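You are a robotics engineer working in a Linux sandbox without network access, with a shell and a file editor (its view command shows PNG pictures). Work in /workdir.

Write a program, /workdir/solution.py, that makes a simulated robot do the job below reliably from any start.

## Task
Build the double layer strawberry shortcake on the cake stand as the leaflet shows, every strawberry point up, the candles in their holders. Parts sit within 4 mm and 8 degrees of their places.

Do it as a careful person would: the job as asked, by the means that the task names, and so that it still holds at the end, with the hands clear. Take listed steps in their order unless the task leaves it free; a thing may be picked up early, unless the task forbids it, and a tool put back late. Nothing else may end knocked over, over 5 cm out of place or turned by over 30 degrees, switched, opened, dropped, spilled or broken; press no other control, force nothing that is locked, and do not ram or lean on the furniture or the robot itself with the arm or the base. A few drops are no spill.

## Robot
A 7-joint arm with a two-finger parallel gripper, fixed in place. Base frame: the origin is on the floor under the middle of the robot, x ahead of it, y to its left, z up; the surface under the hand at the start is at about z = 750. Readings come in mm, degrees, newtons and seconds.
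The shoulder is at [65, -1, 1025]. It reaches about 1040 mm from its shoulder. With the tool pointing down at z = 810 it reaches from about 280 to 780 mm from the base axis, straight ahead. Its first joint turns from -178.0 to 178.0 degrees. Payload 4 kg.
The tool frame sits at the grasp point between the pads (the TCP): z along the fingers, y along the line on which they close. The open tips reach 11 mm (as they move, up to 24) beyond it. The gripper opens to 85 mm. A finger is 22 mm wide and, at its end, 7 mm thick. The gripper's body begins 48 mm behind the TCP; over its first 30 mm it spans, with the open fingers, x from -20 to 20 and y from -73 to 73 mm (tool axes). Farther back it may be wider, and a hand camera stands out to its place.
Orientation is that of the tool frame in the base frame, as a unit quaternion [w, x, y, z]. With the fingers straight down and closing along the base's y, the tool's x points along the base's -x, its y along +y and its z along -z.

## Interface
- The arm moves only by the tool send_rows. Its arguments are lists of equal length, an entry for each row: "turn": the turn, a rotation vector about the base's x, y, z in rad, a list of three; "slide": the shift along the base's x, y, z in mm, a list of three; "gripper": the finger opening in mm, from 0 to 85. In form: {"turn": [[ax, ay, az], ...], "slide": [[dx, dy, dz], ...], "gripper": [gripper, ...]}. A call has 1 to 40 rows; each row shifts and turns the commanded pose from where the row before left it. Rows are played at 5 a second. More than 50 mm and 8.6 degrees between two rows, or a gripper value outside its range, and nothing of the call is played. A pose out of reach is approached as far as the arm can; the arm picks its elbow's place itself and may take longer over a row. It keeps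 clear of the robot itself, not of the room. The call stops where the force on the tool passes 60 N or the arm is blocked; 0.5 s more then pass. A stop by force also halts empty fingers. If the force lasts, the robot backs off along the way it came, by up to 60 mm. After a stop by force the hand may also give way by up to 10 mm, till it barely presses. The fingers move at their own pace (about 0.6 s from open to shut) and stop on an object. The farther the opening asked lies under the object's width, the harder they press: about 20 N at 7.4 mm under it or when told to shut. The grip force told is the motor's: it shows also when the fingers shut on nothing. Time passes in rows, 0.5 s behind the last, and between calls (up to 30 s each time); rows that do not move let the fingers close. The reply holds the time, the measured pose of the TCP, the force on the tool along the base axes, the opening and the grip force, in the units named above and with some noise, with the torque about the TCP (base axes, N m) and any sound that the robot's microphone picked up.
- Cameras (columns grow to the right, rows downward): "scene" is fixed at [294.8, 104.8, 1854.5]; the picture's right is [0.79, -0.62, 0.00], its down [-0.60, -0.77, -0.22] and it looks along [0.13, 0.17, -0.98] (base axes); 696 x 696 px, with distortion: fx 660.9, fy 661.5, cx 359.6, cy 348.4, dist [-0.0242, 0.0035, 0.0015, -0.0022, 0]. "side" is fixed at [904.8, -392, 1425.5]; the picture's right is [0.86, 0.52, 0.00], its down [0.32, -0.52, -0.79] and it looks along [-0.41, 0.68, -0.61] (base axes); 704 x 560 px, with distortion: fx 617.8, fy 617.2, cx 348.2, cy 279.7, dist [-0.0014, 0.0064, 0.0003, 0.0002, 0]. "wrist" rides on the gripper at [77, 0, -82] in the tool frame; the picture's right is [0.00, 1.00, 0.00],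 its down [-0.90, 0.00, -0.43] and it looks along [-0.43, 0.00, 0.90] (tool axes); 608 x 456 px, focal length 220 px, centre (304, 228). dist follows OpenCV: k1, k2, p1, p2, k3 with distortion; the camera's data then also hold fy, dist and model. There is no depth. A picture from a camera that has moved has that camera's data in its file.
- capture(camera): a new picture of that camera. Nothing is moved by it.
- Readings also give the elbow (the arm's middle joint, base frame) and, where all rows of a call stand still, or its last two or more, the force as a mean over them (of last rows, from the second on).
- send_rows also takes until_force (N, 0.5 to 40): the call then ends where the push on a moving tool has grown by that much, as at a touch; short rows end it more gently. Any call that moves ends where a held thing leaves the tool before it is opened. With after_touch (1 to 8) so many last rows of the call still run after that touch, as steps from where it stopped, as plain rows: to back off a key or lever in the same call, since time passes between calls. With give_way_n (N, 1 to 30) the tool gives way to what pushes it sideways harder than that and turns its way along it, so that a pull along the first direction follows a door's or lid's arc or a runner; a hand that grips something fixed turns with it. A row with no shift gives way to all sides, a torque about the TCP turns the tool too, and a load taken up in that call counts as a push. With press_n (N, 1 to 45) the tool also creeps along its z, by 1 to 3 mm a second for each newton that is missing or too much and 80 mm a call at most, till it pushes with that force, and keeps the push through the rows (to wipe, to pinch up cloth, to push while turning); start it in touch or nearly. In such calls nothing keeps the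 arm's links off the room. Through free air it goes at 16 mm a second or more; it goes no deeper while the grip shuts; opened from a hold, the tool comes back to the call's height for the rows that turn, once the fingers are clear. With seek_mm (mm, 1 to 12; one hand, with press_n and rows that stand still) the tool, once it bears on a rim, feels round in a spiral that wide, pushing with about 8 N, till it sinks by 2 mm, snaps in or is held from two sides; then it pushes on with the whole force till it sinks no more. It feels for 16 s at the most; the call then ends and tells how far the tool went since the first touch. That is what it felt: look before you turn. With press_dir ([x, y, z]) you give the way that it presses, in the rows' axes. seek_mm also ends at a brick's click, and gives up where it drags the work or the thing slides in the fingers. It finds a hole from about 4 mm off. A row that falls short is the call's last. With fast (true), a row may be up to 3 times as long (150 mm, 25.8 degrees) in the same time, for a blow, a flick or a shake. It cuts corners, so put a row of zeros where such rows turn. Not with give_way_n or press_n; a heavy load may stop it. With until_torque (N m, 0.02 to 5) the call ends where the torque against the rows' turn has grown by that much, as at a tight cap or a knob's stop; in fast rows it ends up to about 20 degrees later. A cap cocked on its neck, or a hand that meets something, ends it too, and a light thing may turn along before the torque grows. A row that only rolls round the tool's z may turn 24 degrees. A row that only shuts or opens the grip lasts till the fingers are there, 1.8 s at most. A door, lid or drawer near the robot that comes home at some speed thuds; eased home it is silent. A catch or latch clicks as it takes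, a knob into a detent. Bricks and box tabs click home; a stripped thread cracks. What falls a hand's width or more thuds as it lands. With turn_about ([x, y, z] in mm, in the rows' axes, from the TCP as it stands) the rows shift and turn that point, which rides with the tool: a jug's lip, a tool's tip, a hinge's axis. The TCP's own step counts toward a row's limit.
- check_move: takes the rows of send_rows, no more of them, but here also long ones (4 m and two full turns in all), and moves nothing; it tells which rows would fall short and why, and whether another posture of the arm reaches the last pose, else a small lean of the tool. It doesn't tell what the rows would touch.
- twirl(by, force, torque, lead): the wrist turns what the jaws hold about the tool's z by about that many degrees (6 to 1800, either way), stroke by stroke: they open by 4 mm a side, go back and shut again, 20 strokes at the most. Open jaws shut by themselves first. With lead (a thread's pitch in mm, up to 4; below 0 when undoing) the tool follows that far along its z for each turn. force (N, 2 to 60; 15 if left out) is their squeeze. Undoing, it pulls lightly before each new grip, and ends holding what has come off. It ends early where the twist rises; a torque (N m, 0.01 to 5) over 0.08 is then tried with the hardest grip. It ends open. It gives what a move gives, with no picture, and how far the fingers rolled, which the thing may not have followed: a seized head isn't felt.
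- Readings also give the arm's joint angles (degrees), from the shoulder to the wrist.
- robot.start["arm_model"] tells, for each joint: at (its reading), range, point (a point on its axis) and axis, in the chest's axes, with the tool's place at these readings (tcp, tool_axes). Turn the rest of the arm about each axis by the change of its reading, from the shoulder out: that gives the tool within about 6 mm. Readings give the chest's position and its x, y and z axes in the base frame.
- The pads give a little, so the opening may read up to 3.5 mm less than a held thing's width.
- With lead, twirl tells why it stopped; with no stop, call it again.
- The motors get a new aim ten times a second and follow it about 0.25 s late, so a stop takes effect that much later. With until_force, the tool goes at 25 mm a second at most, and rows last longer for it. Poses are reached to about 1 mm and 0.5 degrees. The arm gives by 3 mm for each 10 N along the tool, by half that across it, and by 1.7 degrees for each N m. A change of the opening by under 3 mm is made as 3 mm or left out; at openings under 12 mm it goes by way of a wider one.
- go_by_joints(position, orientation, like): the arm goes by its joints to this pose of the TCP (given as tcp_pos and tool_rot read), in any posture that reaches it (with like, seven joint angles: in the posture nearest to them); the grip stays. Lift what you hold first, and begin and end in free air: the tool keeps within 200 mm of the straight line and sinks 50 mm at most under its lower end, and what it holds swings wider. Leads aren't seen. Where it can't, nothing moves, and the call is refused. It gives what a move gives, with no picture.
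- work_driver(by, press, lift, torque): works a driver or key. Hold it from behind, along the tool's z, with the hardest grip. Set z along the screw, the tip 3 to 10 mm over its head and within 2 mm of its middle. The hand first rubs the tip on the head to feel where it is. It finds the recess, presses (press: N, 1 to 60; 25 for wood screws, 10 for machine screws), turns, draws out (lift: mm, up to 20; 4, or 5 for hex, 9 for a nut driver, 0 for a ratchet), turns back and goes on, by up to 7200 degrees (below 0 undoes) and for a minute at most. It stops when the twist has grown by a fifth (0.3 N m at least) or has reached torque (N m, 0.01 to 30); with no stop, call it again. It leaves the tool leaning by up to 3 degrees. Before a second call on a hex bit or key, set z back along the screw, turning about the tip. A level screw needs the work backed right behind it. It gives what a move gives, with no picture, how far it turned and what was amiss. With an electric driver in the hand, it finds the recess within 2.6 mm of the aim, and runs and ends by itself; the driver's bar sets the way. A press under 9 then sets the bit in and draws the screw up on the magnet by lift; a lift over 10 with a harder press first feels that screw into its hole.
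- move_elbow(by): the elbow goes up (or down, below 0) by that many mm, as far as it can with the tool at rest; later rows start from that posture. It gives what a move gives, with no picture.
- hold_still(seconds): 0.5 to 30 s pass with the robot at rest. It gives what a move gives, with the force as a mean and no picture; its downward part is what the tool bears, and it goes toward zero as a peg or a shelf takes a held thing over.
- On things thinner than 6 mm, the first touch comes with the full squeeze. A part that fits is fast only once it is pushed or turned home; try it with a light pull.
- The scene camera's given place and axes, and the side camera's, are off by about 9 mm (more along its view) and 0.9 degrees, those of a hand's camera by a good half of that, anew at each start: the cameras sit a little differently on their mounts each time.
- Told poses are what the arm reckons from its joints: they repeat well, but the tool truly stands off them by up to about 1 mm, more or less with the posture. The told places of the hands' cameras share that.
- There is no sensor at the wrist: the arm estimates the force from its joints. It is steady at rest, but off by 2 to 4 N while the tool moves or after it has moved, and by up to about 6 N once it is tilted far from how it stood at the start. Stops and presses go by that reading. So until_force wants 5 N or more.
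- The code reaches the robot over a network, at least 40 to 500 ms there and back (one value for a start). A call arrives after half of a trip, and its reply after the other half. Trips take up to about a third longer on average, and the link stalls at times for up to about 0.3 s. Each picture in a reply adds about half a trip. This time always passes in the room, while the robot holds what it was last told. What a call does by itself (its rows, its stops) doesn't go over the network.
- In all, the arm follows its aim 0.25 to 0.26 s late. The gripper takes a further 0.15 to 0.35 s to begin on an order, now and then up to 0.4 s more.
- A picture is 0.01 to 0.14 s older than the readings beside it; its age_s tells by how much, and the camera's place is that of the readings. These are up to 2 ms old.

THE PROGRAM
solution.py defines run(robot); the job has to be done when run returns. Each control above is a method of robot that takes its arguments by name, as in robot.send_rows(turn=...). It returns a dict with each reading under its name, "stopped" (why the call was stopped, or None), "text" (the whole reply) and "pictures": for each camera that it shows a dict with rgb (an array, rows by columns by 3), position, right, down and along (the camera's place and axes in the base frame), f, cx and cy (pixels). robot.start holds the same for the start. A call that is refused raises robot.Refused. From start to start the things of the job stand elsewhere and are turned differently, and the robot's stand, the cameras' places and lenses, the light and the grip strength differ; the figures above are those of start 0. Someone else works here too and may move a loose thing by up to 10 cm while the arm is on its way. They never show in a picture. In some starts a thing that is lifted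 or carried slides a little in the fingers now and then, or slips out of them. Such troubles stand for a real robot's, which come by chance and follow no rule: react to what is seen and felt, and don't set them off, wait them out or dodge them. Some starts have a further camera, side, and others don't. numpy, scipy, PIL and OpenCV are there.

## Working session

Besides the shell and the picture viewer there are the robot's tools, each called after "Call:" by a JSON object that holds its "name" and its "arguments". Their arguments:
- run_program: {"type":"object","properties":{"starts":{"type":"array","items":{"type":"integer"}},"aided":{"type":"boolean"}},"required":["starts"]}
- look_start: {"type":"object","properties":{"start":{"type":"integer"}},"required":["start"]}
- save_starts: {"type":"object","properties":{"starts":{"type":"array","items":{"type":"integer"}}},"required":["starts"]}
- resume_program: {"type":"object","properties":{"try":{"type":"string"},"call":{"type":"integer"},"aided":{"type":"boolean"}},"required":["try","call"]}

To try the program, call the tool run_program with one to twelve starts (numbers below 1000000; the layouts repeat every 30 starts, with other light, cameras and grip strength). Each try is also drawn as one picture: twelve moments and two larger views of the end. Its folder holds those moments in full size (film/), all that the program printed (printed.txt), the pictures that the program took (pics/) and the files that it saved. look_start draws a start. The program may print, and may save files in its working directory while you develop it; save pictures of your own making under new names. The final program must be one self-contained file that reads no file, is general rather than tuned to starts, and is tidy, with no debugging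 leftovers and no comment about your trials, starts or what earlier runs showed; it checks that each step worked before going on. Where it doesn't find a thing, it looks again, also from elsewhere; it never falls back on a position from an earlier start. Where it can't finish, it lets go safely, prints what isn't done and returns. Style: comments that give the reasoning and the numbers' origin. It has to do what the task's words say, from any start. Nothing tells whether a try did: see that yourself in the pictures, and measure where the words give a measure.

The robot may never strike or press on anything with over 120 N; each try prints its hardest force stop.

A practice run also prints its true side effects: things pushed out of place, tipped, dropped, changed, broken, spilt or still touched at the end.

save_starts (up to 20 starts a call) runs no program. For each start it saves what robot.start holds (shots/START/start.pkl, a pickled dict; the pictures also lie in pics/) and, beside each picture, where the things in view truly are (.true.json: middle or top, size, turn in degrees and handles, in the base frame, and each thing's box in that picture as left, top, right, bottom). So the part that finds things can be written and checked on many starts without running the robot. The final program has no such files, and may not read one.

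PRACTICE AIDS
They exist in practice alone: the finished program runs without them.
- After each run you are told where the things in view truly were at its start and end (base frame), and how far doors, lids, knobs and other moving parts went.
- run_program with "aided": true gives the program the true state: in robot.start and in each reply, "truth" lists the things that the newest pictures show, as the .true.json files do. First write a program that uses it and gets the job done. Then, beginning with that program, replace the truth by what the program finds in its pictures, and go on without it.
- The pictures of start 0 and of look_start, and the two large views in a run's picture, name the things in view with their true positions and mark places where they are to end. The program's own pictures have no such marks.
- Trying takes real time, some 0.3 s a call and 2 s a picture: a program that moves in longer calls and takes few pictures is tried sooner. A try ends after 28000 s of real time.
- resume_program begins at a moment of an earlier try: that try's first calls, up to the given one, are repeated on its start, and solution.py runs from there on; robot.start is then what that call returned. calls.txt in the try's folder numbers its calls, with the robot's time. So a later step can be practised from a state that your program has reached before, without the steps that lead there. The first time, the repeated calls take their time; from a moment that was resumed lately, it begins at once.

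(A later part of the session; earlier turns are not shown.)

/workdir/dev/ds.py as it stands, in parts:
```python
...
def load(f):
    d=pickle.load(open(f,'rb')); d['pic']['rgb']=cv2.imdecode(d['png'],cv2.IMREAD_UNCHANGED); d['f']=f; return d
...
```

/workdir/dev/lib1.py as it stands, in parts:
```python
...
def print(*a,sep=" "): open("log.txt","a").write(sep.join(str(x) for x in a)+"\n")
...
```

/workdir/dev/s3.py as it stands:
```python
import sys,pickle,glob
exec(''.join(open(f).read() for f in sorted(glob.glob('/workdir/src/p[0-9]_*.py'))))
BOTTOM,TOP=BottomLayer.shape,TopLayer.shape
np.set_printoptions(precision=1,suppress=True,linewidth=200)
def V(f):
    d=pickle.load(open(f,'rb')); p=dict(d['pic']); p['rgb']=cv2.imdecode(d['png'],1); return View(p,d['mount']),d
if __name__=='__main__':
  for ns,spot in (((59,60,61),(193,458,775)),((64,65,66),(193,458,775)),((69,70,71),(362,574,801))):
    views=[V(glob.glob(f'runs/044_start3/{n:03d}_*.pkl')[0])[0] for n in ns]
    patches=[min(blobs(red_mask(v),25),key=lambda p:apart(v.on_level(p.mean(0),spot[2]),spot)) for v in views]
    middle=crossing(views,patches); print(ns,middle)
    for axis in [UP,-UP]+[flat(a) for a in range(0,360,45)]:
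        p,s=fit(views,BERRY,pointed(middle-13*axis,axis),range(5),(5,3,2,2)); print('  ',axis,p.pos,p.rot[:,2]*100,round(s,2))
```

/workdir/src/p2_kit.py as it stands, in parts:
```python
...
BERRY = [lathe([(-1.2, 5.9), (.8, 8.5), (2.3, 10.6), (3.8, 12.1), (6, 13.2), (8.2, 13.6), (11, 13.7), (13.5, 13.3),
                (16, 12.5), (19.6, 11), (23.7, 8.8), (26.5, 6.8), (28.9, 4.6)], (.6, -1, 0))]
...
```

```bash
cd /workdir && for s in 30 40 43; do echo == $s; sed -n '/> place_top/,/> fill/p' runs/073_start$s/log.txt | grep -v "fit strain_of\|fit_holders" | cut -c1-175 | head -24; done; for s in 100 43; do echo == $s; grep -B14 -A14 "not in the fingers" runs/073_start$s/log.txt | cut -c1-175; done
```

```text
== 30
> place_top c212 t415
> pinch_holder c212 t415
#43 c214 t420 pinch_holder [778.0, 198.8, 880.0] w25.7/0.0 F [-0.4, 1.8, 0.7]
    fit approach TOP [766.2 180.4 828.2] moved [ 0.4 -0.2  0. ] yaw -35.1 tilt 0.0 share 0.54 | vs truth [-0.8 -0.6  0.2] tilt 0 yaw -35.0
    lead 10.6 off 0.5
  grip pinch_holder 11.5 -> 14.5/17.9 Fz -0.1
  grip pinch_holder -1 -> 12.9/9.2 Fz -0.2
  STOP carry_top stopped in row 15: the held thing left the tool; the command [506.2, 319.8, 998.1] 11.6 0.2
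  grip carry_top -1 -> 11.6/0.1 Fz -1.3
  grip carry_top 26.0 -> 26.4/0.0 Fz -1.3
  grip carry_top -1 -> 26.4/0.2 Fz -1.2
#44 c226 t442 find_layer [458.1, 290.8, 1005.5] w85.1/0.1 F [1.0, -1.7, -0.2]
    fit find_layer TOP [497.9 342.2 895. ] moved [0.  0.5 0. ] yaw -15.3 tilt 0.0 share 0.29 | vs truth [-52.1  20.2   3. ] tilt 0 yaw -30.0
    lead 5.3 off 22.0
#45 c228 t444 find_layer [497.3, 297.2, 1006.0] w85.1/0.0 F [-0.4, -1.3, -0.9]
    fit find_layer TOP [549.2 322.  895. ] moved [-1.2 -0.1  0. ] yaw -30.2 tilt 0.0 share 0.45 | vs truth [-0.8  0.   3. ] tilt 0 yaw -30.0
    lead 13.0 off 6.2
    strain TopLayer 1.1
    fit centre TOP [549.2 321.9 895. ] moved [ 0.  -0.1  0. ] yaw -30.1 tilt 0.0 share 0.53 | vs truth [-0.8 -0.1  3. ] tilt 0 yaw -30.0
> nudge c228 t444 [-26.8  -0.1   0. ] [ 5.4 32.4  0. ]
  = nudge [554.6 354.4 895. ] yaw -44.4 axis [  0.   0. 100.] []
> nudge c234 t464 [  7.1 -25.8   0. ] [-7.6 10.2  0. ]
  = nudge [547.  364.5 895. ] yaw -46.4 axis [  0.   0. 100.] []
#46 c241 t479 find_layer [495.9, 330.5, 1005.6] w85.1/0.0 F [0.9, -1.6, -1.1]
== 40
> place_top c214 t464
> pinch_holder c214 t464
#43 c216 t471 pinch_holder [787.6, 187.6, 879.4] w26.4/0.0 F [1.2, 0.6, 2.0]
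    fit approach TOP [775.2 169.4 827.9] moved [-0.1 -0.3  0. ] yaw -35.0 tilt 0.0 share 0.56 | vs truth [ 0.2 -0.6 -0.1] tilt 0 yaw -35.0
    lead 9.9 off 0.3
  grip pinch_holder 11.5 -> 14.4/17.6 Fz 2.9
  grip pinch_holder -1 -> 12.5/10.2 Fz 3.5
  STOP carry_top stopped in row 14: the held thing left the tool; the command [538.5, 289.3, 1003.6] 12.5 7.1
  grip carry_top -1 -> 12.5/7.2 Fz 1.9
  grip carry_top 26.0 -> 26.4/0.1 Fz 2.4
  grip carry_top -1 -> 26.4/0.0 Fz 2.4
#44 c230 t500 find_layer [503.7, 320.6, 1005.2] w85.1/0.0 F [1.8, 1.5, 1.1]
    fit find_layer TOP [553.2 348.  894.7] moved [0.3 0.3 0. ] yaw -40.0 tilt 0.0 share 0.74 | vs truth [-0.8 -0.  -0.3] tilt 0 yaw -40.0
    lead 17.7 off 6.3
    strain TopLayer 0.8
    fit centre TOP [553.2 348.  894.7] moved [ 0. -0.  0.] yaw -40.0 tilt 0.0 share 0.81 | vs truth [-0.8 -0.  -0.3] tilt 0 yaw -40.0
> nudge c230 t500 [17.3 20.7  0. ] [ 3.1 -2.1  0. ]
  = nudge [556.2 345.8 894.7] yaw -41.6 axis [  0.   0. 100.] [([554.0, 348.0, 883.0], -40.0, 0)]
> nudge c235 t513 [-26.3   5.3   0. ] [-0.5  7.7  0. ]
  = nudge [555.7 353.5 894.7] yaw -44.9 axis [  0.   0. 100.] [([554.0, 348.0, 883.0], -40.0, 0)]
#45 c242 t529 find_layer [503.6, 320.7, 1004.8] w85.1/0.0 F [1.4, 1.3, 0.6]
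    fit find_layer TOP [555.6 353.4 894.7] moved [-0.1 -0.1  0. ] yaw -44.8 tilt 0.0 share 0.80 | vs truth [-0.4 -0.6 -0.3] tilt 0 yaw -45.0
    lead 18.2 off 0.2
    strain TopLayer 0.6
== 43
> place_top c216 t458
> pinch_holder c216 t458
#42 c218 t463 pinch_holder [778.5, 198.3, 879.8] w26.2/0.0 F [0.5, 1.8, -2.0]
    fit approach TOP [766.6 180.7 828. ] moved [ 0.1 -0.2  0. ] yaw -35.1 tilt 0.0 share 0.57 | vs truth [-0.4 -0.3  0. ] tilt 0 yaw -35.0
    lead 10.6 off 0.2
  grip pinch_holder 11.5 -> 14.4/15.0 Fz -0.5
  grip pinch_holder -1 -> 12.9/9.3 Fz 0.3
  STOP carry_top stopped in row 17: the held thing left the tool; the command [506.3, 323.2, 981.5] 13.3 5.9
  grip carry_top -1 -> 12.5/6.3 Fz -7.4
  STOP carry_top stopped in row 4: the held thing left the tool; the commande [531.1, 348.8, 967.8] 10.3 0.1
  grip carry_top -1 -> 10.3/0.0 Fz -1.7
  grip carry_top 26.0 -> 26.2/0.1 Fz -1.9
  grip carry_top -1 -> 26.2/0.0 Fz -1.8
#43 c233 t492 find_layer [474.8, 311.4, 1006.4] w85.1/0.1 F [1.0, 1.8, -1.6]
    fit find_layer TOP [530.4 352.5 894.8] moved [ 0.7 -1.7  0. ] yaw -45.8 tilt 0.0 share 0.46 | vs truth [-0.6 -0.5  0.8] tilt 0 yaw -46.0
    lead 9.5 off 8.2
    strain TopLayer 3.4
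    fit centre TOP [530.4 352.4 894.8] moved [-0.1 -0.1  0. ] yaw -45.8 tilt 0.0 share 0.74 | vs truth [-0.6 -0.6  0.8] tilt 0 yaw -46.0
> nudge c233 t492 [-25.4   6.8   0. ] [8.3 6.  0. ]
  = nudge [538.7 358.5 894.8] yaw -49.2 axis [  0.   0. 100.] [([531.0, 353.0, 882.0], -46.0, 0)]
> nudge c238 t509 [  4.5 -25.9   0. ] [8.5 6.3 0. ]
  = nudge [547.2 364.7 894.8] yaw -45.1 axis [  0.   0. 100.] [([531.0, 353.0, 882.0], -46.0, 0)]
#44 c245 t527 find_layer [496.4, 330.6, 1005.0] w85.1/0.1 F [0.2, 0.8, -1.8]
    fit find_layer TOP [547.2 364.3 894.8] moved [-0.  -0.4  0. ] yaw -44.9 tilt 0.0 share 0.80 | vs truth [ 0.2 -0.7 -0.2] tilt 0 yaw -45.0
== 100
  grip take_berry -1 -> 27.9/0.2 Fz 2.2
  grip take_berry 33.3 -> 33.2/0.1 Fz 2.0
  grip take_berry 27.2 -> 27.3/0.5 Fz 1.1
  grip take_berry -1 -> 27.3/0.5 Fz 1.2
  grip take_berry 33.3 -> 33.2/0.1 Fz 1.1
  grip take_berry 27.0 -> 27.5/0.4 Fz 0.5
  grip take_berry -1 -> 27.5/0.1 Fz 0.3
  grip take_berry 33.3 -> 33.6/0.0 Fz 0.3
  grip take_berry 26.8 -> 27.3/1.8 Fz 0.6
  grip take_berry -1 -> 27.3/1.2 Fz 0.5
#72 c408 t755 place_berry [536.5, 283.7, 965.3] w27.3/1.3 F [-0.3, -3.0, 1.2]
    fit approach TOP [555.1 353.6 894.9] moved [-0.1 -0.3  0. ] yaw -45.0 tilt 0.0 share 0.37 | vs truth [-0.9  0.6 -0.1] tilt 0 yaw -45.0
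    lead 10.2 off 0.4
    fit place_berry BERRY [535.1 283.5 934.7] moved [-0.9 -0.4  0. ] yaw -0.5 tilt 0.5 share 0.44 | vs truth [-1.8 -0.4 -2.3] tilt 6
  RAISE place_berry Dropped('the berry is not in the fingers')
> recover_berry c408 t755
#73 c409 t755 find_stray [536.5, 283.7, 965.3] w27.3/1.3 F [-0.3, -3.0, 1.2]
> inspect c409 t755
#74 c411 t760 inspect [371.5, 340.5, 979.7] w60.1/0.1 F [0.1, -2.5, 1.1]
#75 c413 t763 inspect [504.2, 290.0, 979.6] w60.1/0.1 F [-0.4, -1.6, -0.2]
#76 c415 t766 inspect [480.6, 150.7, 980.3] w60.1/0.1 F [0.4, -0.6, -0.1]
  = inspect [538.3 284.2 897.9] yaw 0.4 axis [-11.9   7.4  99. ] [([537.0, 285.0, 912.0], 90.0, 6)]
> place_berry c415 t766
#77 c417 t770 pick_berry [536.7, 284.9, 987.9] w39.9/0.0 F [0.3, -2.1, 0.2]
    fit pick_berry BERRY [536.9 284.7 897.8] moved [ 0.2 -0.5  0. ] yaw 0.0 tilt 0.0 share 0.93 | vs truth [-0.1 -0.3  0.8] tilt 6
  grip take_berry 28.3 -> 27.9/0.0 Fz 0.2
  grip take_berry -1 -> 27.9/0.0 Fz 0.2
  grip take_berry 33.3 -> 32.8/0.1 Fz 0.1
  grip take_berry 27.7 -> 27.9/0.1 Fz 0.2
== 43
  grip take_berry -1 -> 28.1/0.1 Fz -0.9
  grip take_berry 33.3 -> 33.1/0.0 Fz -0.8
  grip take_berry 27.2 -> 27.4/0.8 Fz -0.8
  grip take_berry -1 -> 27.4/0.3 Fz -0.7
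  grip take_berry 33.3 -> 33.1/0.1 Fz -0.9
  grip take_berry 27.0 -> 27.4/0.1 Fz -1.0
  grip take_berry -1 -> 27.4/0.2 Fz -0.7
  grip take_berry 33.3 -> 33.1/0.1 Fz -1.0
  grip take_berry 26.8 -> 27.0/1.2 Fz -0.9
  grip take_berry -1 -> 27.0/1.4 Fz -0.7
#64 c391 t790 place_berry [528.1, 295.4, 966.1] w27.0/1.3 F [-0.2, 1.6, -0.7]
    fit approach TOP [547.  364.7 894.8] moved [-0.2  0.3  0. ] yaw -45.0 tilt 0.0 share 0.37 | vs truth [ 0.   0.7 -0.2] tilt 0 yaw -45.0
    lead 10.2 off 0.4
    fit place_berry BERRY [527.8 295.2 934.8] moved [-0.7 -0.6 -0. ] yaw -0.1 tilt 0.7 share 0.40 | vs truth [-1.2  0.1 -1.2] tilt 1
  RAISE place_berry Dropped('the berry is not in the fingers')
> recover_berry c391 t790
#65 c392 t790 find_stray [528.1, 295.4, 966.1] w27.0/1.3 F [-0.2, 1.6, -0.7]
> inspect c392 t790
#66 c394 t795 inspect [360.9, 348.2, 979.7] w59.7/0.1 F [1.5, 0.9, -1.0]
#67 c396 t798 inspect [496.1, 301.7, 979.3] w59.7/0.1 F [-0.9, 2.2, -0.5]
#68 c398 t802 inspect [475.1, 160.5, 979.0] w59.7/0.0 F [-0.2, 2.6, -0.5]
  = inspect [530.3 295.4 897.8] yaw 0.3 axis [-14.1   4.   98.9] [([528.0, 296.0, 912.0], 91.0, 6)]
> place_berry c398 t802
#69 c400 t806 pick_berry [528.7, 295.3, 988.7] w39.5/0.1 F [-0.6, -1.1, -0.2]
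    fit pick_berry BERRY [528.6 295.5 897.7] moved [ 0.1 -0.4  0. ] yaw 0.0 tilt 0.0 share 0.92 | vs truth [ 0.6 -0.5  0.7] tilt 6
  grip take_berry 28.3 -> 28.9/0.2 Fz -0.1
  grip take_berry -1 -> 28.9/0.0 Fz -0.1
  grip take_berry 33.3 -> 33.4/0.0 Fz 0.0
  grip take_berry 27.7 -> 27.7/0.0 Fz -0.1
```

```bash
cd /workdir && cat > dev/sl2.py <<'E'
import re,sys,numpy as np
for r in sys.argv[1:]:
    log=open(r+'/log.txt').read()
    m=re.findall(r'lead .*\n    fit place_berry BERRY .*?share (\S+) \| vs truth \[(.*?)\] tilt (\d+)',log)
    print(r[5:],'z',' '.join(f"{float(v.split()[2]):.0f}"+(f'/{t}' if int(t)>1 else '') for s,v,t in m),'| share',' '.join(s[2:] for s,v,t in m))
E
python dev/sl2.py runs/073_* runs/070_*
python - <<'E'
import os; os.chdir('/workdir')
exec(open('dev/s3.py').read().split("if __name__")[0])
from PIL import Image
ims=[cv2.imdecode(pickle.load(open(glob.glob(f)[0],'rb'))['png'],1)[130:400,170:440] for f in ('runs/073_start100/072_*.pkl','runs/073_start43/064_*.pkl')]
Image.fromarray(np.hstack(ims)).resize((1080,540)).save('/tmp/a.png')
E
```

```text
073_start100 z 0 -0 -0 -0 0 -0 -0 0 110 -0 0 1 0 0 -2/6 1/7 | share 76 79 72 82 71 69 64 70 76 75 78 69 72 78 44 66
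073_start121 z -1 -1 -0 -0 -1 -0 -0 -1 110 -0 -1 0 -0 -0 | share 58 64 60 77 57 65 69 58 53 68 72 73 60 60
073_start123 z 1 1 1 0 2 0 1 1 110 0 1 0 1 0 | share 54 59 67 78 70 64 71 71 71 73 75 60 69 59
073_start125 z -1 -1 -0 -1 -1 -0 0 -0 109 -0 -0 -1 -0 -1 | share 69 67 62 76 63 64 62 52 71 70 74 56 69 66
073_start129 z 0 0 0 0 0 0 0 1 110 0 1 0 1 -0 | share 68 74 65 72 70 64 63 59 62 73 74 57 67 67
073_start133 z 0 -1 1 -0 0 0 -0 0 110 -0 -0 -0 1 -0 | share 57 61 80 66 68 64 62 72 75 65 75 50 63 60
073_start136 z -1 -0 -0 -1 -0 -1 -0 -1 109 -0 -0 -1 -0 0 | share 74 68 74 75 52 62 58 59 75 73 77 72 78 84
073_start30 z 0 0 -0 -0 -0 1 -0 0 110 -1 0 0 1 0 | share 53 56 65 73 62 61 63 56 60 69 72 52 66 57
073_start40 z -1 -0 0 -1/2 -1 -0 -1 -0 109 -0 -0 -1 0 0 | share 72 72 74 75 67 75 62 57 76 78 77 55 68 73
073_start43 z -0 -0 0 -0 -1 -0 0 0 110 -1 -0 0 0 0 -1 1/5 | share 60 60 70 76 67 68 64 66 69 70 75 64 67 70 40 51
073_start79 z 0 0 1 -0 0 0 0 0 109 0 -0 -0 0 0 | share 75 79 80 80 80 72 76 72 80 81 79 65 77 77
073_start91 z 0 -0 0 -0 0 -0 -0 0 109 0 -0 -0 -0 -0 | share 60 65 73 76 71 68 62 63 59 78 75 62 69 74
070_start100 z -0 0 -1 0 0 -0 0 -1 -0 | share 75 76 77 80 77 71 67 58 70
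070_start104 z 0 -0 0 -0 0 -0 -0 -1 -0 110 -0 -0 0 0 -0 | share 72 63 78 81 69 73 59 58 69 69 71 74 71 71 75
070_start107 z -0 -0 -0 0 -1 -0 -0 0 109 -0 0 0 -0 -0 | share 75 75 77 81 79 70 68 69 76 76 76 68 76 74
070_start30 z -1 -1 -1 0 -1 -0 -1 -0 110 -0 -0 -0 0 -0 | share 51 46 65 74 63 65 59 58 67 69 67 55 62 59
070_start40 z -1 -1 -0 -0 0 0 -0 0 110 -0 -1 0 -0 -0 | share 65 60 70 77 70 69 62 56 78 72 75 65 72 71
070_start43 z 0 -0 -0 0 -0 0 -0 -0 109 -1 0 0 0 -0 | share 75 56 72 80 66 67 64 53 62 70 75 57 66 71
070_start45 z -0 -0 -0 0 -0 0 0 -0 109 1 -1 0 0 -0 | share 77 74 80 82 83 69 66 68 72 79 73 67 78 73
070_start48 z 0 0 -0 0 1 0 -0 0 110 -0 -0 -0 0 0 | share 71 58 70 70 62 59 58 56 55 67 73 50 65 68
070_start75 z -1 0 -1 -0 -0 -0 -0 -1 109 -0 -1 -0 0 -1 | share 75 77 76 77 68 67 62 64 75 73 76 71 72 75
070_start79 z 0 0 0 0 0 0 0 1 110 0 1 1 0 -0 | share 76 77 78 83 75 72 70 70 79 78 79 74 75 76
070_start91 z 0 -0 0 -0 -0 -0 -0 0 110 -1 0 -0 -1 -0 -0 | share 68 66 73 73 68 66 61 72 66 76 77 57 46 69 72
070_start96 z -0 -0 -0 0 0 0 0 0 109 -0 -0 -0 0 0 | share 66 58 70 74 69 58 62 66 69 72 78 60 71 70
```

View /tmp/a.png

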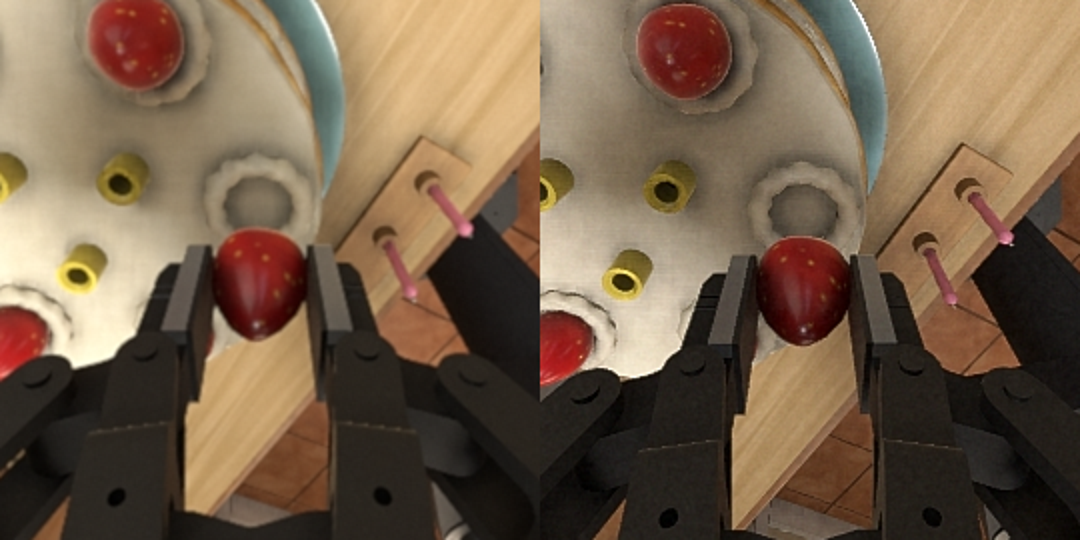

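```bash
cd /workdir && for s in 100 43; do echo == $s; sed -n '/> place_top/,/> place_candle/p' runs/073_start$s/log.txt | grep "^> fill\|= error\|fit place_berry\|fit pick_berry\|fit check_b\|RAISE" | cut -c1-150 | sed 's/    fit //; s/yaw.*share/sh/'; done
```

```text
== 100
> fill c262 t519
pick_berry BERRY [689.5 -51.6 762.1] moved [-0.7 -0.1  0. ] sh 0.97 | vs truth [ 46.5 -54.6   0.1] tilt 0
place_berry BERRY [605.  303.  934.6] moved [0.1 0.4 0. ] sh 0.76 | vs truth [ -4.1   3.  109.6] tilt 0
place_berry BERRY [604.6 302.9 894.9] moved [-0.7 -0.7  0. ] sh 0.75 | vs truth [-4.4  2.9 69.9] tilt 0
  = error 0.99
> fill c280 t550
pick_berry BERRY [593.2  55.4 762.1] moved [-0.1 -0.3  0. ] sh 0.94 | vs truth [-0.8 -0.6  0.1] tilt 0
place_berry BERRY [624.2 372.2 934.9] moved [-0.5  0.3 -0. ] sh 0.75 | vs truth [ 0.  -0.9 -0.1] tilt 1
place_berry BERRY [624.5 372.8 894.9] moved [-0.2  0.5  0. ] sh 0.90 | vs truth [-0.5 -0.2 -1.1] tilt 0
  = error 0.48
> fill c299 t580
pick_berry BERRY [642.    2.9 762.1] moved [-0.2  0.1  0. ] sh 0.96 | vs truth [-1.  -0.1  0.1] tilt 0
place_berry BERRY [574.  422.4 934.2] moved [ 0.1 -0.5 -0. ] sh 0.78 | vs truth [-1.  -0.6  0.2] tilt 0
place_berry BERRY [573.6 423.3 894.9] moved [-0.2  0.1  0. ] sh 0.85 | vs truth [-2.4  0.3 -2.1] tilt 5
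  = error 0.18
> fill c324 t624
pick_berry BERRY [608.2 121.6 762.1] moved [-0.1 -0.4  0. ] sh 0.93 | vs truth [-0.8 -0.4  0.1] tilt 0
place_berry BERRY [505.7 404.3 934.6] moved [0.5 0.2 0. ] sh 0.69 | vs truth [-0.3  0.3  0.6] tilt 0
place_berry BERRY [505.7 403.1 894.9] moved [ 0.7 -0.9  0. ] sh 0.89 | vs truth [-1.3 -0.9 -1.1] tilt 3
  = error 1.18
> fill c344 t656
pick_berry BERRY [713.5  23.2 762.1] moved [ 0. -0.  0.] sh 0.94 | vs truth [-0.5  0.2  0.1] tilt 0
place_berry BERRY [486.  334.6 934.4] moved [0.2 0.  0. ] sh 0.72 | vs truth [-0.1 -0.3  0.4] tilt 1
place_berry BERRY [485.3 333.5 894.9] moved [-0.3 -1.5  0. ] sh 0.76 | vs truth [-0.7 -1.5 -1.1] tilt 3
  = error 1.49
> fill c363 t689
pick_berry BERRY [658.1  69.7 762.1] moved [-0.2 -0.2  0. ] sh 0.97 | vs truth [-0.9 -0.3  0.1] tilt 0
place_berry BERRY [536.9 284.2 935.3] moved [ 0.1  0.  -0. ] sh 0.78 | vs truth [-0.9  0.2  0.3] tilt 1
place_berry BERRY [534.3 284.  894.9] moved [-2.2 -0.3  0. ] sh 0.68 | vs truth [-1.7 -1.  -2.1] tilt 8
  = error 2.19
pick_berry BERRY [534.8 284.1 894.9] moved [0.5 0.1 0. ] sh 0.74 | vs truth [-1.2 -0.9 -2.1] tilt 8
place_berry BERRY [535.1 283.5 934.7] moved [-0.9 -0.4  0. ] sh 0.44 | vs truth [-1.8 -0.4 -2.3] tilt 6
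  RAISE place_berry Dropped('the berry is not in the fingers')
pick_berry BERRY [536.9 284.7 897.8] moved [ 0.2 -0.5  0. ] sh 0.93 | vs truth [-0.1 -0.3  0.8] tilt 6
place_berry BERRY [536.4 284.5 934.4] moved [-0.4  0.2 -0. ] sh 0.66 | vs truth [ 0.3 -0.5  1.4] tilt 7
place_berry BERRY [535.  284.6 894.9] moved [-1.4  0.3  0. ] sh 0.89 | vs truth [-1.  -0.4 -1.1] tilt 1
  = error 1.48
check_berries BERRY [604.8 304.5 894.9] moved [-0.5  0.8  0. ] sh 0.92 | vs truth [-4.2  4.5 69.9] tilt 0
check_berries BERRY [624.7 373.6 894.9] moved [-0.   1.2  0. ] sh 0.88 | vs truth [-0.3  0.6 -1.1] tilt 0
check_berries BERRY [574.8 422.6 894.9] moved [ 1.  -0.6  0. ] sh 0.91 | vs truth [-0.2  0.6 -1.1] tilt 0
check_berries BERRY [506.2 403.2 894.9] moved [ 1.3 -0.9  0. ] sh 0.91 | vs truth [-0.8  0.2 -1.1] tilt 0
check_berries BERRY [485.6 333.6 894.9] moved [-0.1 -1.3  0. ] sh 0.90 | vs truth [-1.4 -0.4 -1.1] tilt 0
check_berries BERRY [535.7 284.5 894.9] moved [-0.8  0.2  0. ] sh 0.89 | vs truth [-0.3 -0.5 -1.1] tilt 1
== 43
> fill c245 t527
pick_berry BERRY [681.1 -40.5 762. ] moved [-0.2 -0.1  0. ] sh 0.95 | vs truth [ 48.1 -54.5   0. ] tilt 0
place_berry BERRY [597.1 314.1 934.6] moved [-0.2 -0.7 -0. ] sh 0.69 | vs truth [ -4.8   3.  109.6] tilt 0
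place_berry BERRY [596.3 313.9 894.8] moved [-0.9 -0.6  0. ] sh 0.72 | vs truth [-5.7  2.9 69.8] tilt 0
  = error 1.09
> fill c264 t564
pick_berry BERRY [584.7  67.  762. ] moved [ 0.  -0.2  0. ] sh 0.94 | vs truth [-0.3 -0.   0. ] tilt 0
place_berry BERRY [616.7 382.8 934.4] moved [ 0.4 -0.5  0. ] sh 0.70 | vs truth [ 0.7 -0.2 -0.6] tilt 0
place_berry BERRY [617.  383.5 894.8] moved [0.5 0.1 0. ] sh 0.83 | vs truth [ 0.  -0.5 -1.2] tilt 0
  = error 0.47
> fill c283 t598
pick_berry BERRY [633.5  13.8 762. ] moved [ 0.1 -0.3  0. ] sh 0.95 | vs truth [ 0.5 -0.2  0. ] tilt 0
place_berry BERRY [565.9 434.6 934.7] moved [-0.1  0.1 -0. ] sh 0.75 | vs truth [ 0.  -0.2 -0.3] tilt 1
place_berry BERRY [565.7 434.  894.8] moved [-0.2 -0.   0. ] sh 0.82 | vs truth [-1.3  1.  -1.2] tilt 2
  = error 0.15
> fill c308 t645
pick_berry BERRY [600. 133. 762.] moved [ 0.1 -0.3  0. ] sh 0.95 | vs truth [0. 0. 0.] tilt 0
place_berry BERRY [497.4 414.5 934.2] moved [-0.3 -0.3 -0. ] sh 0.64 | vs truth [ 0.3 -0.6  0.2] tilt 1
place_berry BERRY [497.  413.2 894.8] moved [-0.3 -1.   0. ] sh 0.78 | vs truth [-2.  -0.8 -2.2] tilt 4
  = error 1.06
> fill c327 t680
pick_berry BERRY [705.   34.2 762. ] moved [ 0.2 -0.1  0. ] sh 0.94 | vs truth [-0.   0.2  0. ] tilt 0
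place_berry BERRY [477.8 345.1 935.1] moved [-0.5 -0.9 -0. ] sh 0.67 | vs truth [-0.2 -1.   0.1] tilt 1
place_berry BERRY [478.2 344.2 894.8] moved [ 0.2 -1.2  0. ] sh 0.76 | vs truth [ 0.2 -1.8 -2.2] tilt 4
  = error 1.25
> fill c346 t716
pick_berry BERRY [649.7  81.  762. ] moved [ 0.  -0.1  0. ] sh 0.95 | vs truth [-0.3 -0.   0. ] tilt 0
place_berry BERRY [528.5 295.2 935.1] moved [ 0.1 -0.3 -0. ] sh 0.70 | vs truth [-0.4  0.   0.1] tilt 1
place_berry BERRY [526.1 296.  894.8] moved [-2.5  1.   0. ] sh 0.88 | vs truth [-0.9 -0.  -1.2] tilt 2
  = error 2.72
pick_berry BERRY [526.6 295.8 894.8] moved [ 0.5 -0.2  0. ] sh 0.87 | vs truth [-0.4 -0.2 -1.2] tilt 2
place_berry BERRY [527.8 295.2 934.8] moved [-0.7 -0.6 -0. ] sh 0.40 | vs truth [-1.2  0.1 -1.2] tilt 1
  RAISE place_berry Dropped('the berry is not in the fingers')
pick_berry BERRY [528.6 295.5 897.7] moved [ 0.1 -0.4  0. ] sh 0.92 | vs truth [ 0.6 -0.5  0.7] tilt 6
place_berry BERRY [527.8 294.4 934.8] moved [-0.6 -0.4 -0. ] sh 0.51 | vs truth [-0.3 -0.6  0.8] tilt 5
place_berry BERRY [526.7 295.2 894.8] moved [-1.9  0.2  0. ] sh 0.65 | vs truth [-1.3 -0.8 -2.2] tilt 6
  = error 1.93
check_berries BERRY [596.8 315.4 894.8] moved [-0.4  0.8  0. ] sh 0.88 | vs truth [-5.2  4.4 69.8] tilt 0
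check_berries BERRY [616.7 384.7 894.8] moved [0.2 1.3 0. ] sh 0.84 | vs truth [ 0.7  0.7 -1.2] tilt 0
check_berries BERRY [566.9 433.6 894.8] moved [ 1.  -0.4  0. ] sh 0.84 | vs truth [-0.1  0.6 -1.2] tilt 0
check_berries BERRY [498.1 413.7 894.8] moved [ 0.8 -0.5  0. ] sh 0.89 | vs truth [ 0.1  0.7 -1.2] tilt 0
check_berries BERRY [477.8 344.8 894.8] moved [-0.2 -0.6  0. ] sh 0.93 | vs truth [-0.2 -0.2 -1.2] tilt 0
check_berries BERRY [528.1 294.2 894.8] moved [-0.6 -0.7  0. ] sh 0.77 | vs truth [ 0.1 -1.8 -2.2] tilt 6
```

```bash
cd /workdir && grep -n "^#" runs/072_start34/log.txt | sed -n 11,16p | cut -c1-120; python - <<'E'
import os; os.chdir('/workdir')
exec(open('dev/s3.py').read().split("if __name__")[0])
from PIL import Image
fs=sorted(glob.glob('runs/072_start34/0*.pkl'))
ims=[cv2.imdecode(pickle.load(open(fs[k],'rb'))['png'],1)[20:456,60:548] for k in (11,12,15)]
Image.fromarray(np.hstack(ims)).save('/tmp/a.png')
E
```

```text
17:#11 c27 t75 find_layer [337.5, 541.7, 938.9] w85.1/0.0 F [2.1, -2.4, 0.2]
29:#12 c35 t97 experiment [778.8, 198.6, 880.4] w26.1/0.1 F [-0.6, -1.3, 1.3]
35:#13 c42 t105 note [779.8, 198.8, 854.9] w13.2/9.6 F [1.2, -1.7, -0.8]
36:#14 c44 t108 note [735.7, 136.1, 907.2] w12.5/7.9 F [1.9, -1.5, -5.7]
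37:#15 c46 t110 note [734.9, 137.4, 926.0] w12.5/7.8 F [0.8, -1.5, -5.6]
38:#16 c48 t111 note [735.8, 135.4, 906.9] w11.9/8.0 F [0.7, -1.1, -4.0]
```

View /tmp/a.png

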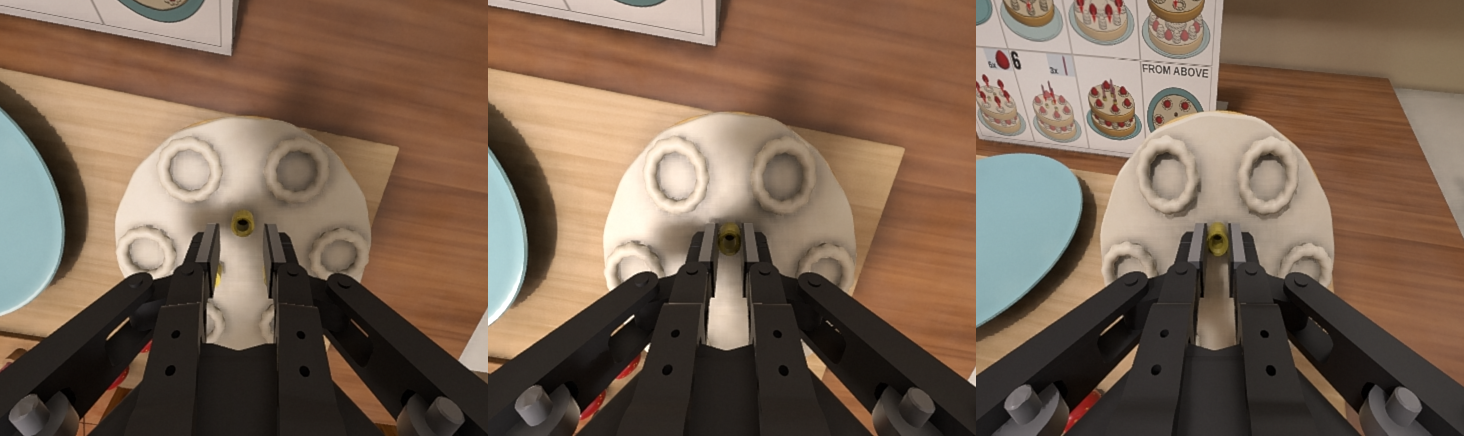

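```bash
cd /workdir && cat src/p1_geometry.py src/p2_kit.py src/p4_hand.py
```

```text
import contextlib
import itertools
from collections import namedtuple

import cv2
import numpy as np
from scipy import ndimage
from scipy.optimize import least_squares
from scipy.spatial.transform import Rotation

# ---------------------------------------------------------------------------------------------
# Geometry. Lengths are in mm, angles in degrees, forces in N, all in the base frame.
# ---------------------------------------------------------------------------------------------

UP = np.array([0., 0., 1.])
Pose = namedtuple('Pose', 'pos rot')


def flat(azimuth, length=1.):
    """The level vector of this direction and length."""
    return length * np.array([np.cos(np.radians(azimuth)), np.sin(np.radians(azimuth)), 0.])


def azimuth_of(vector):
    return np.degrees(np.arctan2(vector[1], vector[0]))


def wrap(angle, period=360.):
    return (angle + period / 2) % period - period / 2


def at(point, z):
    """The point, moved to the height z."""
    return np.array([point[0], point[1], z], float)


def apart(a, b):
    """The distance of two points as seen from above."""
    return float(np.hypot(a[0] - b[0], a[1] - b[1]))


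def spin(axis, angle):
    return Rotation.from_rotvec(np.radians(angle) * np.asarray(axis, float)).as_matrix()


def standing(pos, yaw=0.):
    return Pose(np.array(pos, float), spin(UP, yaw))


def pointed(pos, axis):
    """A pose of a round thing whose own z lies along `axis`."""
    return Pose(pos, spin(flat(azimuth_of(axis) + 90), np.degrees(np.arctan2(np.hypot(*axis[:2]), axis[2]))))


def yaw_of(pose):
    return azimuth_of(pose.rot[:, 0])


def tilt_of(pose):
    return np.degrees(np.arccos(np.clip(pose.rot[2, 2], -1, 1)))


def placed(pose, points):
    """Points of a body's own frame, for the body at this pose."""
    return pose.pos + np.asarray(points, float) @ pose.rot.T


def chain(outer, inner):
    return Pose(placed(outer, inner.pos), outer.rot @ inner.rot)


def inverse(pose):
    return Pose(-pose.pos @ pose.rot, pose.rot.T)


def turned(pose, rot, pivot):
    return Pose(pivot + rot @ (pose.pos - pivot), rot @ pose.rot)


def shifted(pose, by):
    return Pose(pose.pos + by, pose.rot)


def between(start, end, share):
    turn = Rotation.from_matrix(end.rot @ start.rot.T).as_rotvec(degrees=True)
    return Pose(start.pos + (end.pos - start.pos) * share, spin(turn, share) @ start.rot)


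def varied(pose, change):
    """The pose, shifted by change[:3] and turned by change[3:] along and about its own axes."""
    return chain(pose, Pose(change[:3], spin(change[3:], 1.)))


# ---------------------------------------------------------------------------------------------
# The kit. Sizes were measured in calibrated hand-camera pictures and by touch. Where a thing
# stands, and how high the board lies, is never assumed: that is looked up in every run.
# ---------------------------------------------------------------------------------------------

STAND_RADIUS = 122.7
RIM_HEIGHT = 28.7         # the stand's rim, above the board
DISH_HEIGHT = 24.2        # the floor of its dish, above the board
TIN_RADIUS = 62.          # each layer waits on an upturned tin that stands loose on the board
TIN_HEIGHT = 28.
LAYER_RADIUS = 97.5
LAYER_THICKNESS = 38.     # a layer's frame sits in the middle of its upper face
PEAK_HEIGHT = 32.6        # the cream peaks of the bottom layer, which carry the top layer
HOLDER_HEIGHT = 14.2
BERRY_WIDTH = 27.4
CANDLE_FOOT = 9.          # above the board, while the candle stands in its socket
SOCKET_DEPTH = 13.        # so much of it is hidden there, and again in its holder

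PEAKS = [flat(22.5 + 45 * k, 80.) for k in range(8)]
GAPS = [flat(45 * k, 76.) for k in range(8)]          # the lower berries go between the peaks
RINGS = [flat(60 * k, 72.) for k in range(6)]         # the upper ones into rings of cream
HOLDERS = [flat(90 + 120 * k, 27.) for k in range(3)]

# A shape is a list of convex parts. `contrast` is the mix of red, green and blue that is higher
# inside the part's outline than outside it, or None where the light decides which side is darker.
Part = namedtuple('Part', 'cloud contrast')


def lathe(profile, contrast, centre=np.zeros(3), steps=36):
    """A round part, from its (height, radius) pairs."""
    angles = np.linspace(0, 360, steps, endpoint=False)
    return Part(np.array([centre + flat(a, r) + z * UP for z, r in profile for a in angles]), contrast)


STAND = [lathe([(RIM_HEIGHT, STAND_RADIUS)], (-1, 0, 1), steps=120)]
PEAK_PARTS = [[lathe([(3.4, 15.5), (30.4, 10.2)], None, 1.007 * peak)] for peak in PEAKS]
MOUND = [lathe([(10., 37.3)], None, steps=60)]   # of cream, in the middle of the bottom layer
HOLDER_PARTS = ([lathe([(HOLDER_HEIGHT, 4.3)], (-1, -1, 0), holder) for holder in HOLDERS]
                + [lathe([(0, 7.7), (HOLDER_HEIGHT, 7.7)], (0, 1, -1.2), holder) for holder in HOLDERS])
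RING_PARTS = [[lathe([(4.8, 14.4)], (-1, -1, -1), ring), lathe([(5.6, 20.6)], (1, 1, 1), ring)] for ring in RINGS]
BERRY = [lathe([(-1.2, 5.9), (.8, 8.5), (2.3, 10.6), (3.8, 12.1), (6, 13.2), (8.2, 13.6), (11, 13.7), (13.5, 13.3),
                (16, 12.5), (19.6, 11), (23.7, 8.8), (26.5, 6.8), (28.9, 4.6)], (.6, -1, 0))]
# A candle's frame sits at its foot. Besides the whole of it, there is what stands out of a socket
# or holder, and what stands out of the fingers.
CANDLE = [lathe([(0, 2.), (3, 3.8), (65.5, 3.8), (68.5, 2.)], (1, -2, 1), steps=24)]
CANDLE_TOP = [lathe([(SOCKET_DEPTH, 3.85), (65.5, 3.8), (68.5, 2.)], (1, -2, 1), steps=24)]
CANDLE_END = [lathe([(0, 2.), (3, 3.8), (28, 3.8)], (1, -2, 1), steps=24)]


class Layer:
    """A sponge layer, and where it was last seen. It serves wherever a pose does."""

    pos = rot = None
    tin = None         # the middle of its tin's upper face
    touched = False    # until it is, it lies right over that tin
    strain = np.eye(3)

    @property
    def pose(self):
        return Pose(self.pos, self.rot)

    def note(self, pose):
        self.pos, self.rot = pose
        if not self.touched:
            self.tin = self.pos - LAYER_THICKNESS * UP

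    def deform(self, strain):
        """From now on, all that is on the layer is taken to be moved by this matrix."""
        self.strain = strain
        self.shape = [Part(part.cloud @ strain, part.contrast) for part in type(self).shape]
        self.knobs = [knob @ strain for knob in type(self).knobs]

    def aim(self, pose):
        """Moves the berries' places toward those of an unsquashed layer at this pose, as far as the cream lets them."""
        seats = np.array(type(self).places) @ self.strain
        ways = placed(chain(inverse(self), pose), type(self).places) - seats
        self.places = [seat + way * self.play / max(np.linalg.norm(way), self.play) for seat, way in zip(seats, ways)]


class BottomLayer(Layer):
    shape = sum(PEAK_PARTS, []) + MOUND
    marks = list(zip(PEAKS, PEAK_PARTS))   # these show how far it is squashed
    period = 45                            # it looks the same after a turn by so much
    places, play = GAPS, 3.                # of its berries, and how far the cream lets them be off these
    # What it is nudged by: the knobs, their width, and how high above the layer the tips meet them.
    knobs, knob_width, knob_height = PEAKS, 26.5, 8.
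    friction_radius = 82.                  # from how far pushes of known length turn it


class TopLayer(Layer):
    shape = HOLDER_PARTS + sum(RING_PARTS, [])
    marks = list(zip(RINGS, RING_PARTS))
    period = 120
    places, play = RINGS, 1.1
    knobs, knob_width, knob_height = HOLDERS, 15.4, 6.
    friction_radius = 59.


# ---------------------------------------------------------------------------------------------
# The arm
# ---------------------------------------------------------------------------------------------

SHOULDER = np.array([60., 0., 1025.])
CAMERA = np.array([77., 0., -82.])   # the hand camera, in the tool frame
TIP = 23.5                           # nearly shut fingers reach so far beyond the TCP


class Trouble(Exception):
    """A step did not work."""


class Dropped(Trouble):
    """What was held has left the fingers."""


def pointing(azimuth, lean=0.):
    """Tool axes with the fingers down and the camera toward `azimuth`; `lean` swings the tips that way."""
    return spin(flat(azimuth - 90), lean) @ np.column_stack([flat(azimuth), flat(azimuth - 90), -UP])


def facing(azimuth, point, period=180.):
    """Of the azimuths that are a period apart, the one that points most nearly away from the robot."""
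    return azimuth_of(point) + wrap(azimuth - azimuth_of(point), period)


def camera_at(point, azimuth, lean):
    """The tool pose that puts the hand camera at this point."""
    rot = pointing(azimuth, lean)
    return Pose(point - rot @ CAMERA, rot)


def backed(pose, by):
    """The tool pose, drawn back along its fingers."""
    return shifted(pose, -by * pose.rot[:, 2])


def twist_of(pose):
    """How far the last joint is turned from facing outward. It ends at half a turn."""
    return wrap(azimuth_of(pose.rot[:, 1]) + 90 - azimuth_of(pose.pos))


def reachable(pose):
    """The tool pose, drawn toward the robot as far as need be. By the arm's model the wrist is
    310 mm behind the TCP, and gets 735 mm from the shoulder."""
    arm = backed(pose, 310).pos - SHOULDER
    beyond = np.hypot(*arm[:2]) - np.sqrt(max(733 ** 2 - arm[2] ** 2, 0))
    return shifted(pose, flat(azimuth_of(arm), -max(beyond, 0)))


def in_reach(pose):
    return abs(twist_of(pose)) < 150 and apart(reachable(pose).pos, pose.pos) == 0


def hand_points(opening):
    """Points on the outside of the hand, in the tool frame: the pads, their links, the body with the wrist
    behind it, and the camera. The sizes are the task's, and from pictures of the hand by the side camera."""
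    half = opening / 2
    pads = [(x, side * y, z) for x in (-11, -4, 4, 11) for y in (half, half + 7) for z in (TIP, 12, 0, -12) for side in (1, -1)]
    # A finger's outer link runs up to a knuckle that stays over 60 mm out, however far the fingers shut.
    links = [(half + 18, -16), (half + 15, -48), (half, -48), *np.linspace((half + 31, -29), (63 + half / 4, -60 - half / 2), 5)]
    knuckles = [(x, side * y, z) for x in (-19, -6, 6, 19) for y, z in links for side in (1, -1)]
    body = [flat(a, 46) - depth * UP for a in range(0, 360, 20) for depth in range(78, 260, 20)]
    camera = [CAMERA + (x, y, z) for x in (-20, 0, 20) for y in (-30, -15, 0, 15, 30) for z in (-25, 10)]
    return np.vstack([pads, knuckles, body, camera])


def ease(row, first, last):
    """The share of a move that is done at this row, if it starts and ends gently at the other two."""
    return (1 - np.cos(np.pi * np.clip((row - first) / (last - first), 0, 1))) / 2


def line(start, end, speed=170.):
    """A pose for each row of a straight move; at most 34 mm and 7.6 degrees a row, under the robot's limits."""
    turn = np.degrees(Rotation.from_matrix(end.rot @ start.rot.T).magnitude())
    rows = int(5 * max(np.linalg.norm(end.pos - start.pos) / speed, turn / 38) * np.pi / 2) + 1
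    return [between(start, end, ease(row + 1, 0, rows)) for row in range(rows)]


class Hand:
    def __init__(self, robot):
        self.robot = robot
        self.readings = robot.start
        self.opening = 85.             # the order that goes with every row
        self.load = np.zeros((0, 3))   # while a thing is held: points on its outside, in the tool frame,
        self.confirm = None            # and a function that tells whether it still is

    @property
    def pose(self):
        w, x, y, z = self.readings['tool_rot']
        return Pose(np.array(self.readings['tcp_pos'], float), Rotation.from_quat([x, y, z, w]).as_matrix())

    @property
    def width(self):
        return self.readings['width']

    @property
    def squeeze(self):
        return self.readings['grip_force']

    def holds(self):
        """Empty fingers read up to 0.2 N, or the motor's full force once they are shut."""
        return self.squeeze > .25 and self.width > 3

    def wait(self, seconds):
        self.readings = self.robot.hold_still(seconds=seconds)

    def mean_squeeze(self, count):
        """The grip force scatters by 0.3 N, so it is read several times, half a second apart."""
        forces = [self.squeeze]
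        while len(forces) < count:
            self.wait(.5)
            forces.append(self.squeeze)
        return np.mean(forces)

    def grip(self, opening, rows=2):
        self.opening = float(opening)
        still = [[0., 0., 0.]] * rows
        self.readings = self.robot.send_rows(turn=still, slide=still, gripper=[self.opening] * rows)

    def carry(self, load=(), confirm=None):
        self.load, self.confirm = np.reshape(load, (-1, 3)), confirm or self.holds

    def forget(self):
        self.load, self.confirm = np.zeros((0, 3)), None

    def release(self, opening):
        self.forget()
        self.grip(opening, 3)

    def follow(self, poses, **options):
        """Plays the poses as rows. Returns False where a touch that was asked for ended them."""
        # The last row is repeated, as the arm follows a quarter of a second late.
        poses = [reachable(pose) for pose in poses + poses[-1:] * 2]
        end = poses[-1]
        while poses:
            steps = list(zip([self.pose] + poses, poses[:40]))
            self.readings = self.robot.send_rows(
                turn=[Rotation.from_matrix(b.rot @ a.rot.T).as_rotvec().tolist() for a, b in steps],
                slide=[(b.pos - a.pos).tolist() for a, b in steps], gripper=[self.opening] * len(steps), **options)
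            done, stopped = len(steps), self.readings['stopped']
            if stopped and 'left the tool' in stopped:
                # A soft thing that settles in the grip sets this stop off too: then go on from the nearest row.
                self.wait(.5)
                done = 1 + np.argmin([np.linalg.norm(b.pos - self.pose.pos) + 100 * np.linalg.norm(b.rot - self.pose.rot)
                                      for _, b in steps])
            elif stopped and 'until_force' in options:
                return False
            elif stopped:
                raise Trouble(f'the arm was stopped ({stopped})')
            if self.confirm and (stopped or not self.holds()) and not self.confirm():
                self.forget()
                raise Dropped('what was held slipped out of the fingers')
            poses = poses[done:]
            if poses and (stopped or np.linalg.norm(poses[0].pos - self.pose.pos) > 48):
                poses[:1] = line(self.pose, poses[0])   # the arm first catches up with its rows
        if np.linalg.norm(self.pose.pos - end.pos) > 10:
            raise Trouble('a place is out of reach')
        return True

    def move(self, pose, speed=170., **options):
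        return self.follow(line(self.pose, pose, speed), **options)

    def rise(self, by, speed=100.):
        self.move(shifted(self.pose, by * UP), speed)

    def settle(self, pose):
        """A move ends up to 1 mm off, but the reading is good to 0.1 mm, so the rest can be made up."""
        for _ in range(3):
            if np.linalg.norm(self.pose.pos - pose.pos) < .3:
                break
            self.move(pose, 30.)

    def way_to(self, pose):
        """The rows of a straight move. A long turn goes by way of facing outward, as the last joint must.
        Before or after a deep lean the turn is made with the fingers down, or the wrist would flip over."""
        start = self.pose
        twists = np.linspace(twist_of(start), twist_of(pose), 3)
        if abs(tilt_of(pose) - tilt_of(start)) < 50:
            twists = twists[1:2] if np.ptp(twists) > 140 else []
        middle = (start.pos + pose.pos) / 2
        stops = [start] + [Pose(middle, pointing(azimuth_of(middle) + twist)) for twist in twists] + [pose]
        return [row for a, b in zip(stops, stops[1:]) for row in line(a, b)]

    def flipped(self):
        """A wrist that has flipped over leaves the last joint too little travel."""
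        return abs(self.readings['joint angles'][4]) > 90

    def swing(self, pose):
        """Goes by the joints, into the elbow-up posture from which the whole board is in reach."""
        x, y, z, w = Rotation.from_matrix(pose.rot).as_quat()
        self.readings = self.robot.go_by_joints(position=pose.pos.tolist(), orientation=[w, x, y, z],
                                                like=[float(azimuth_of(pose.pos)), 20, 0, 90, 0, 70, 0])
```

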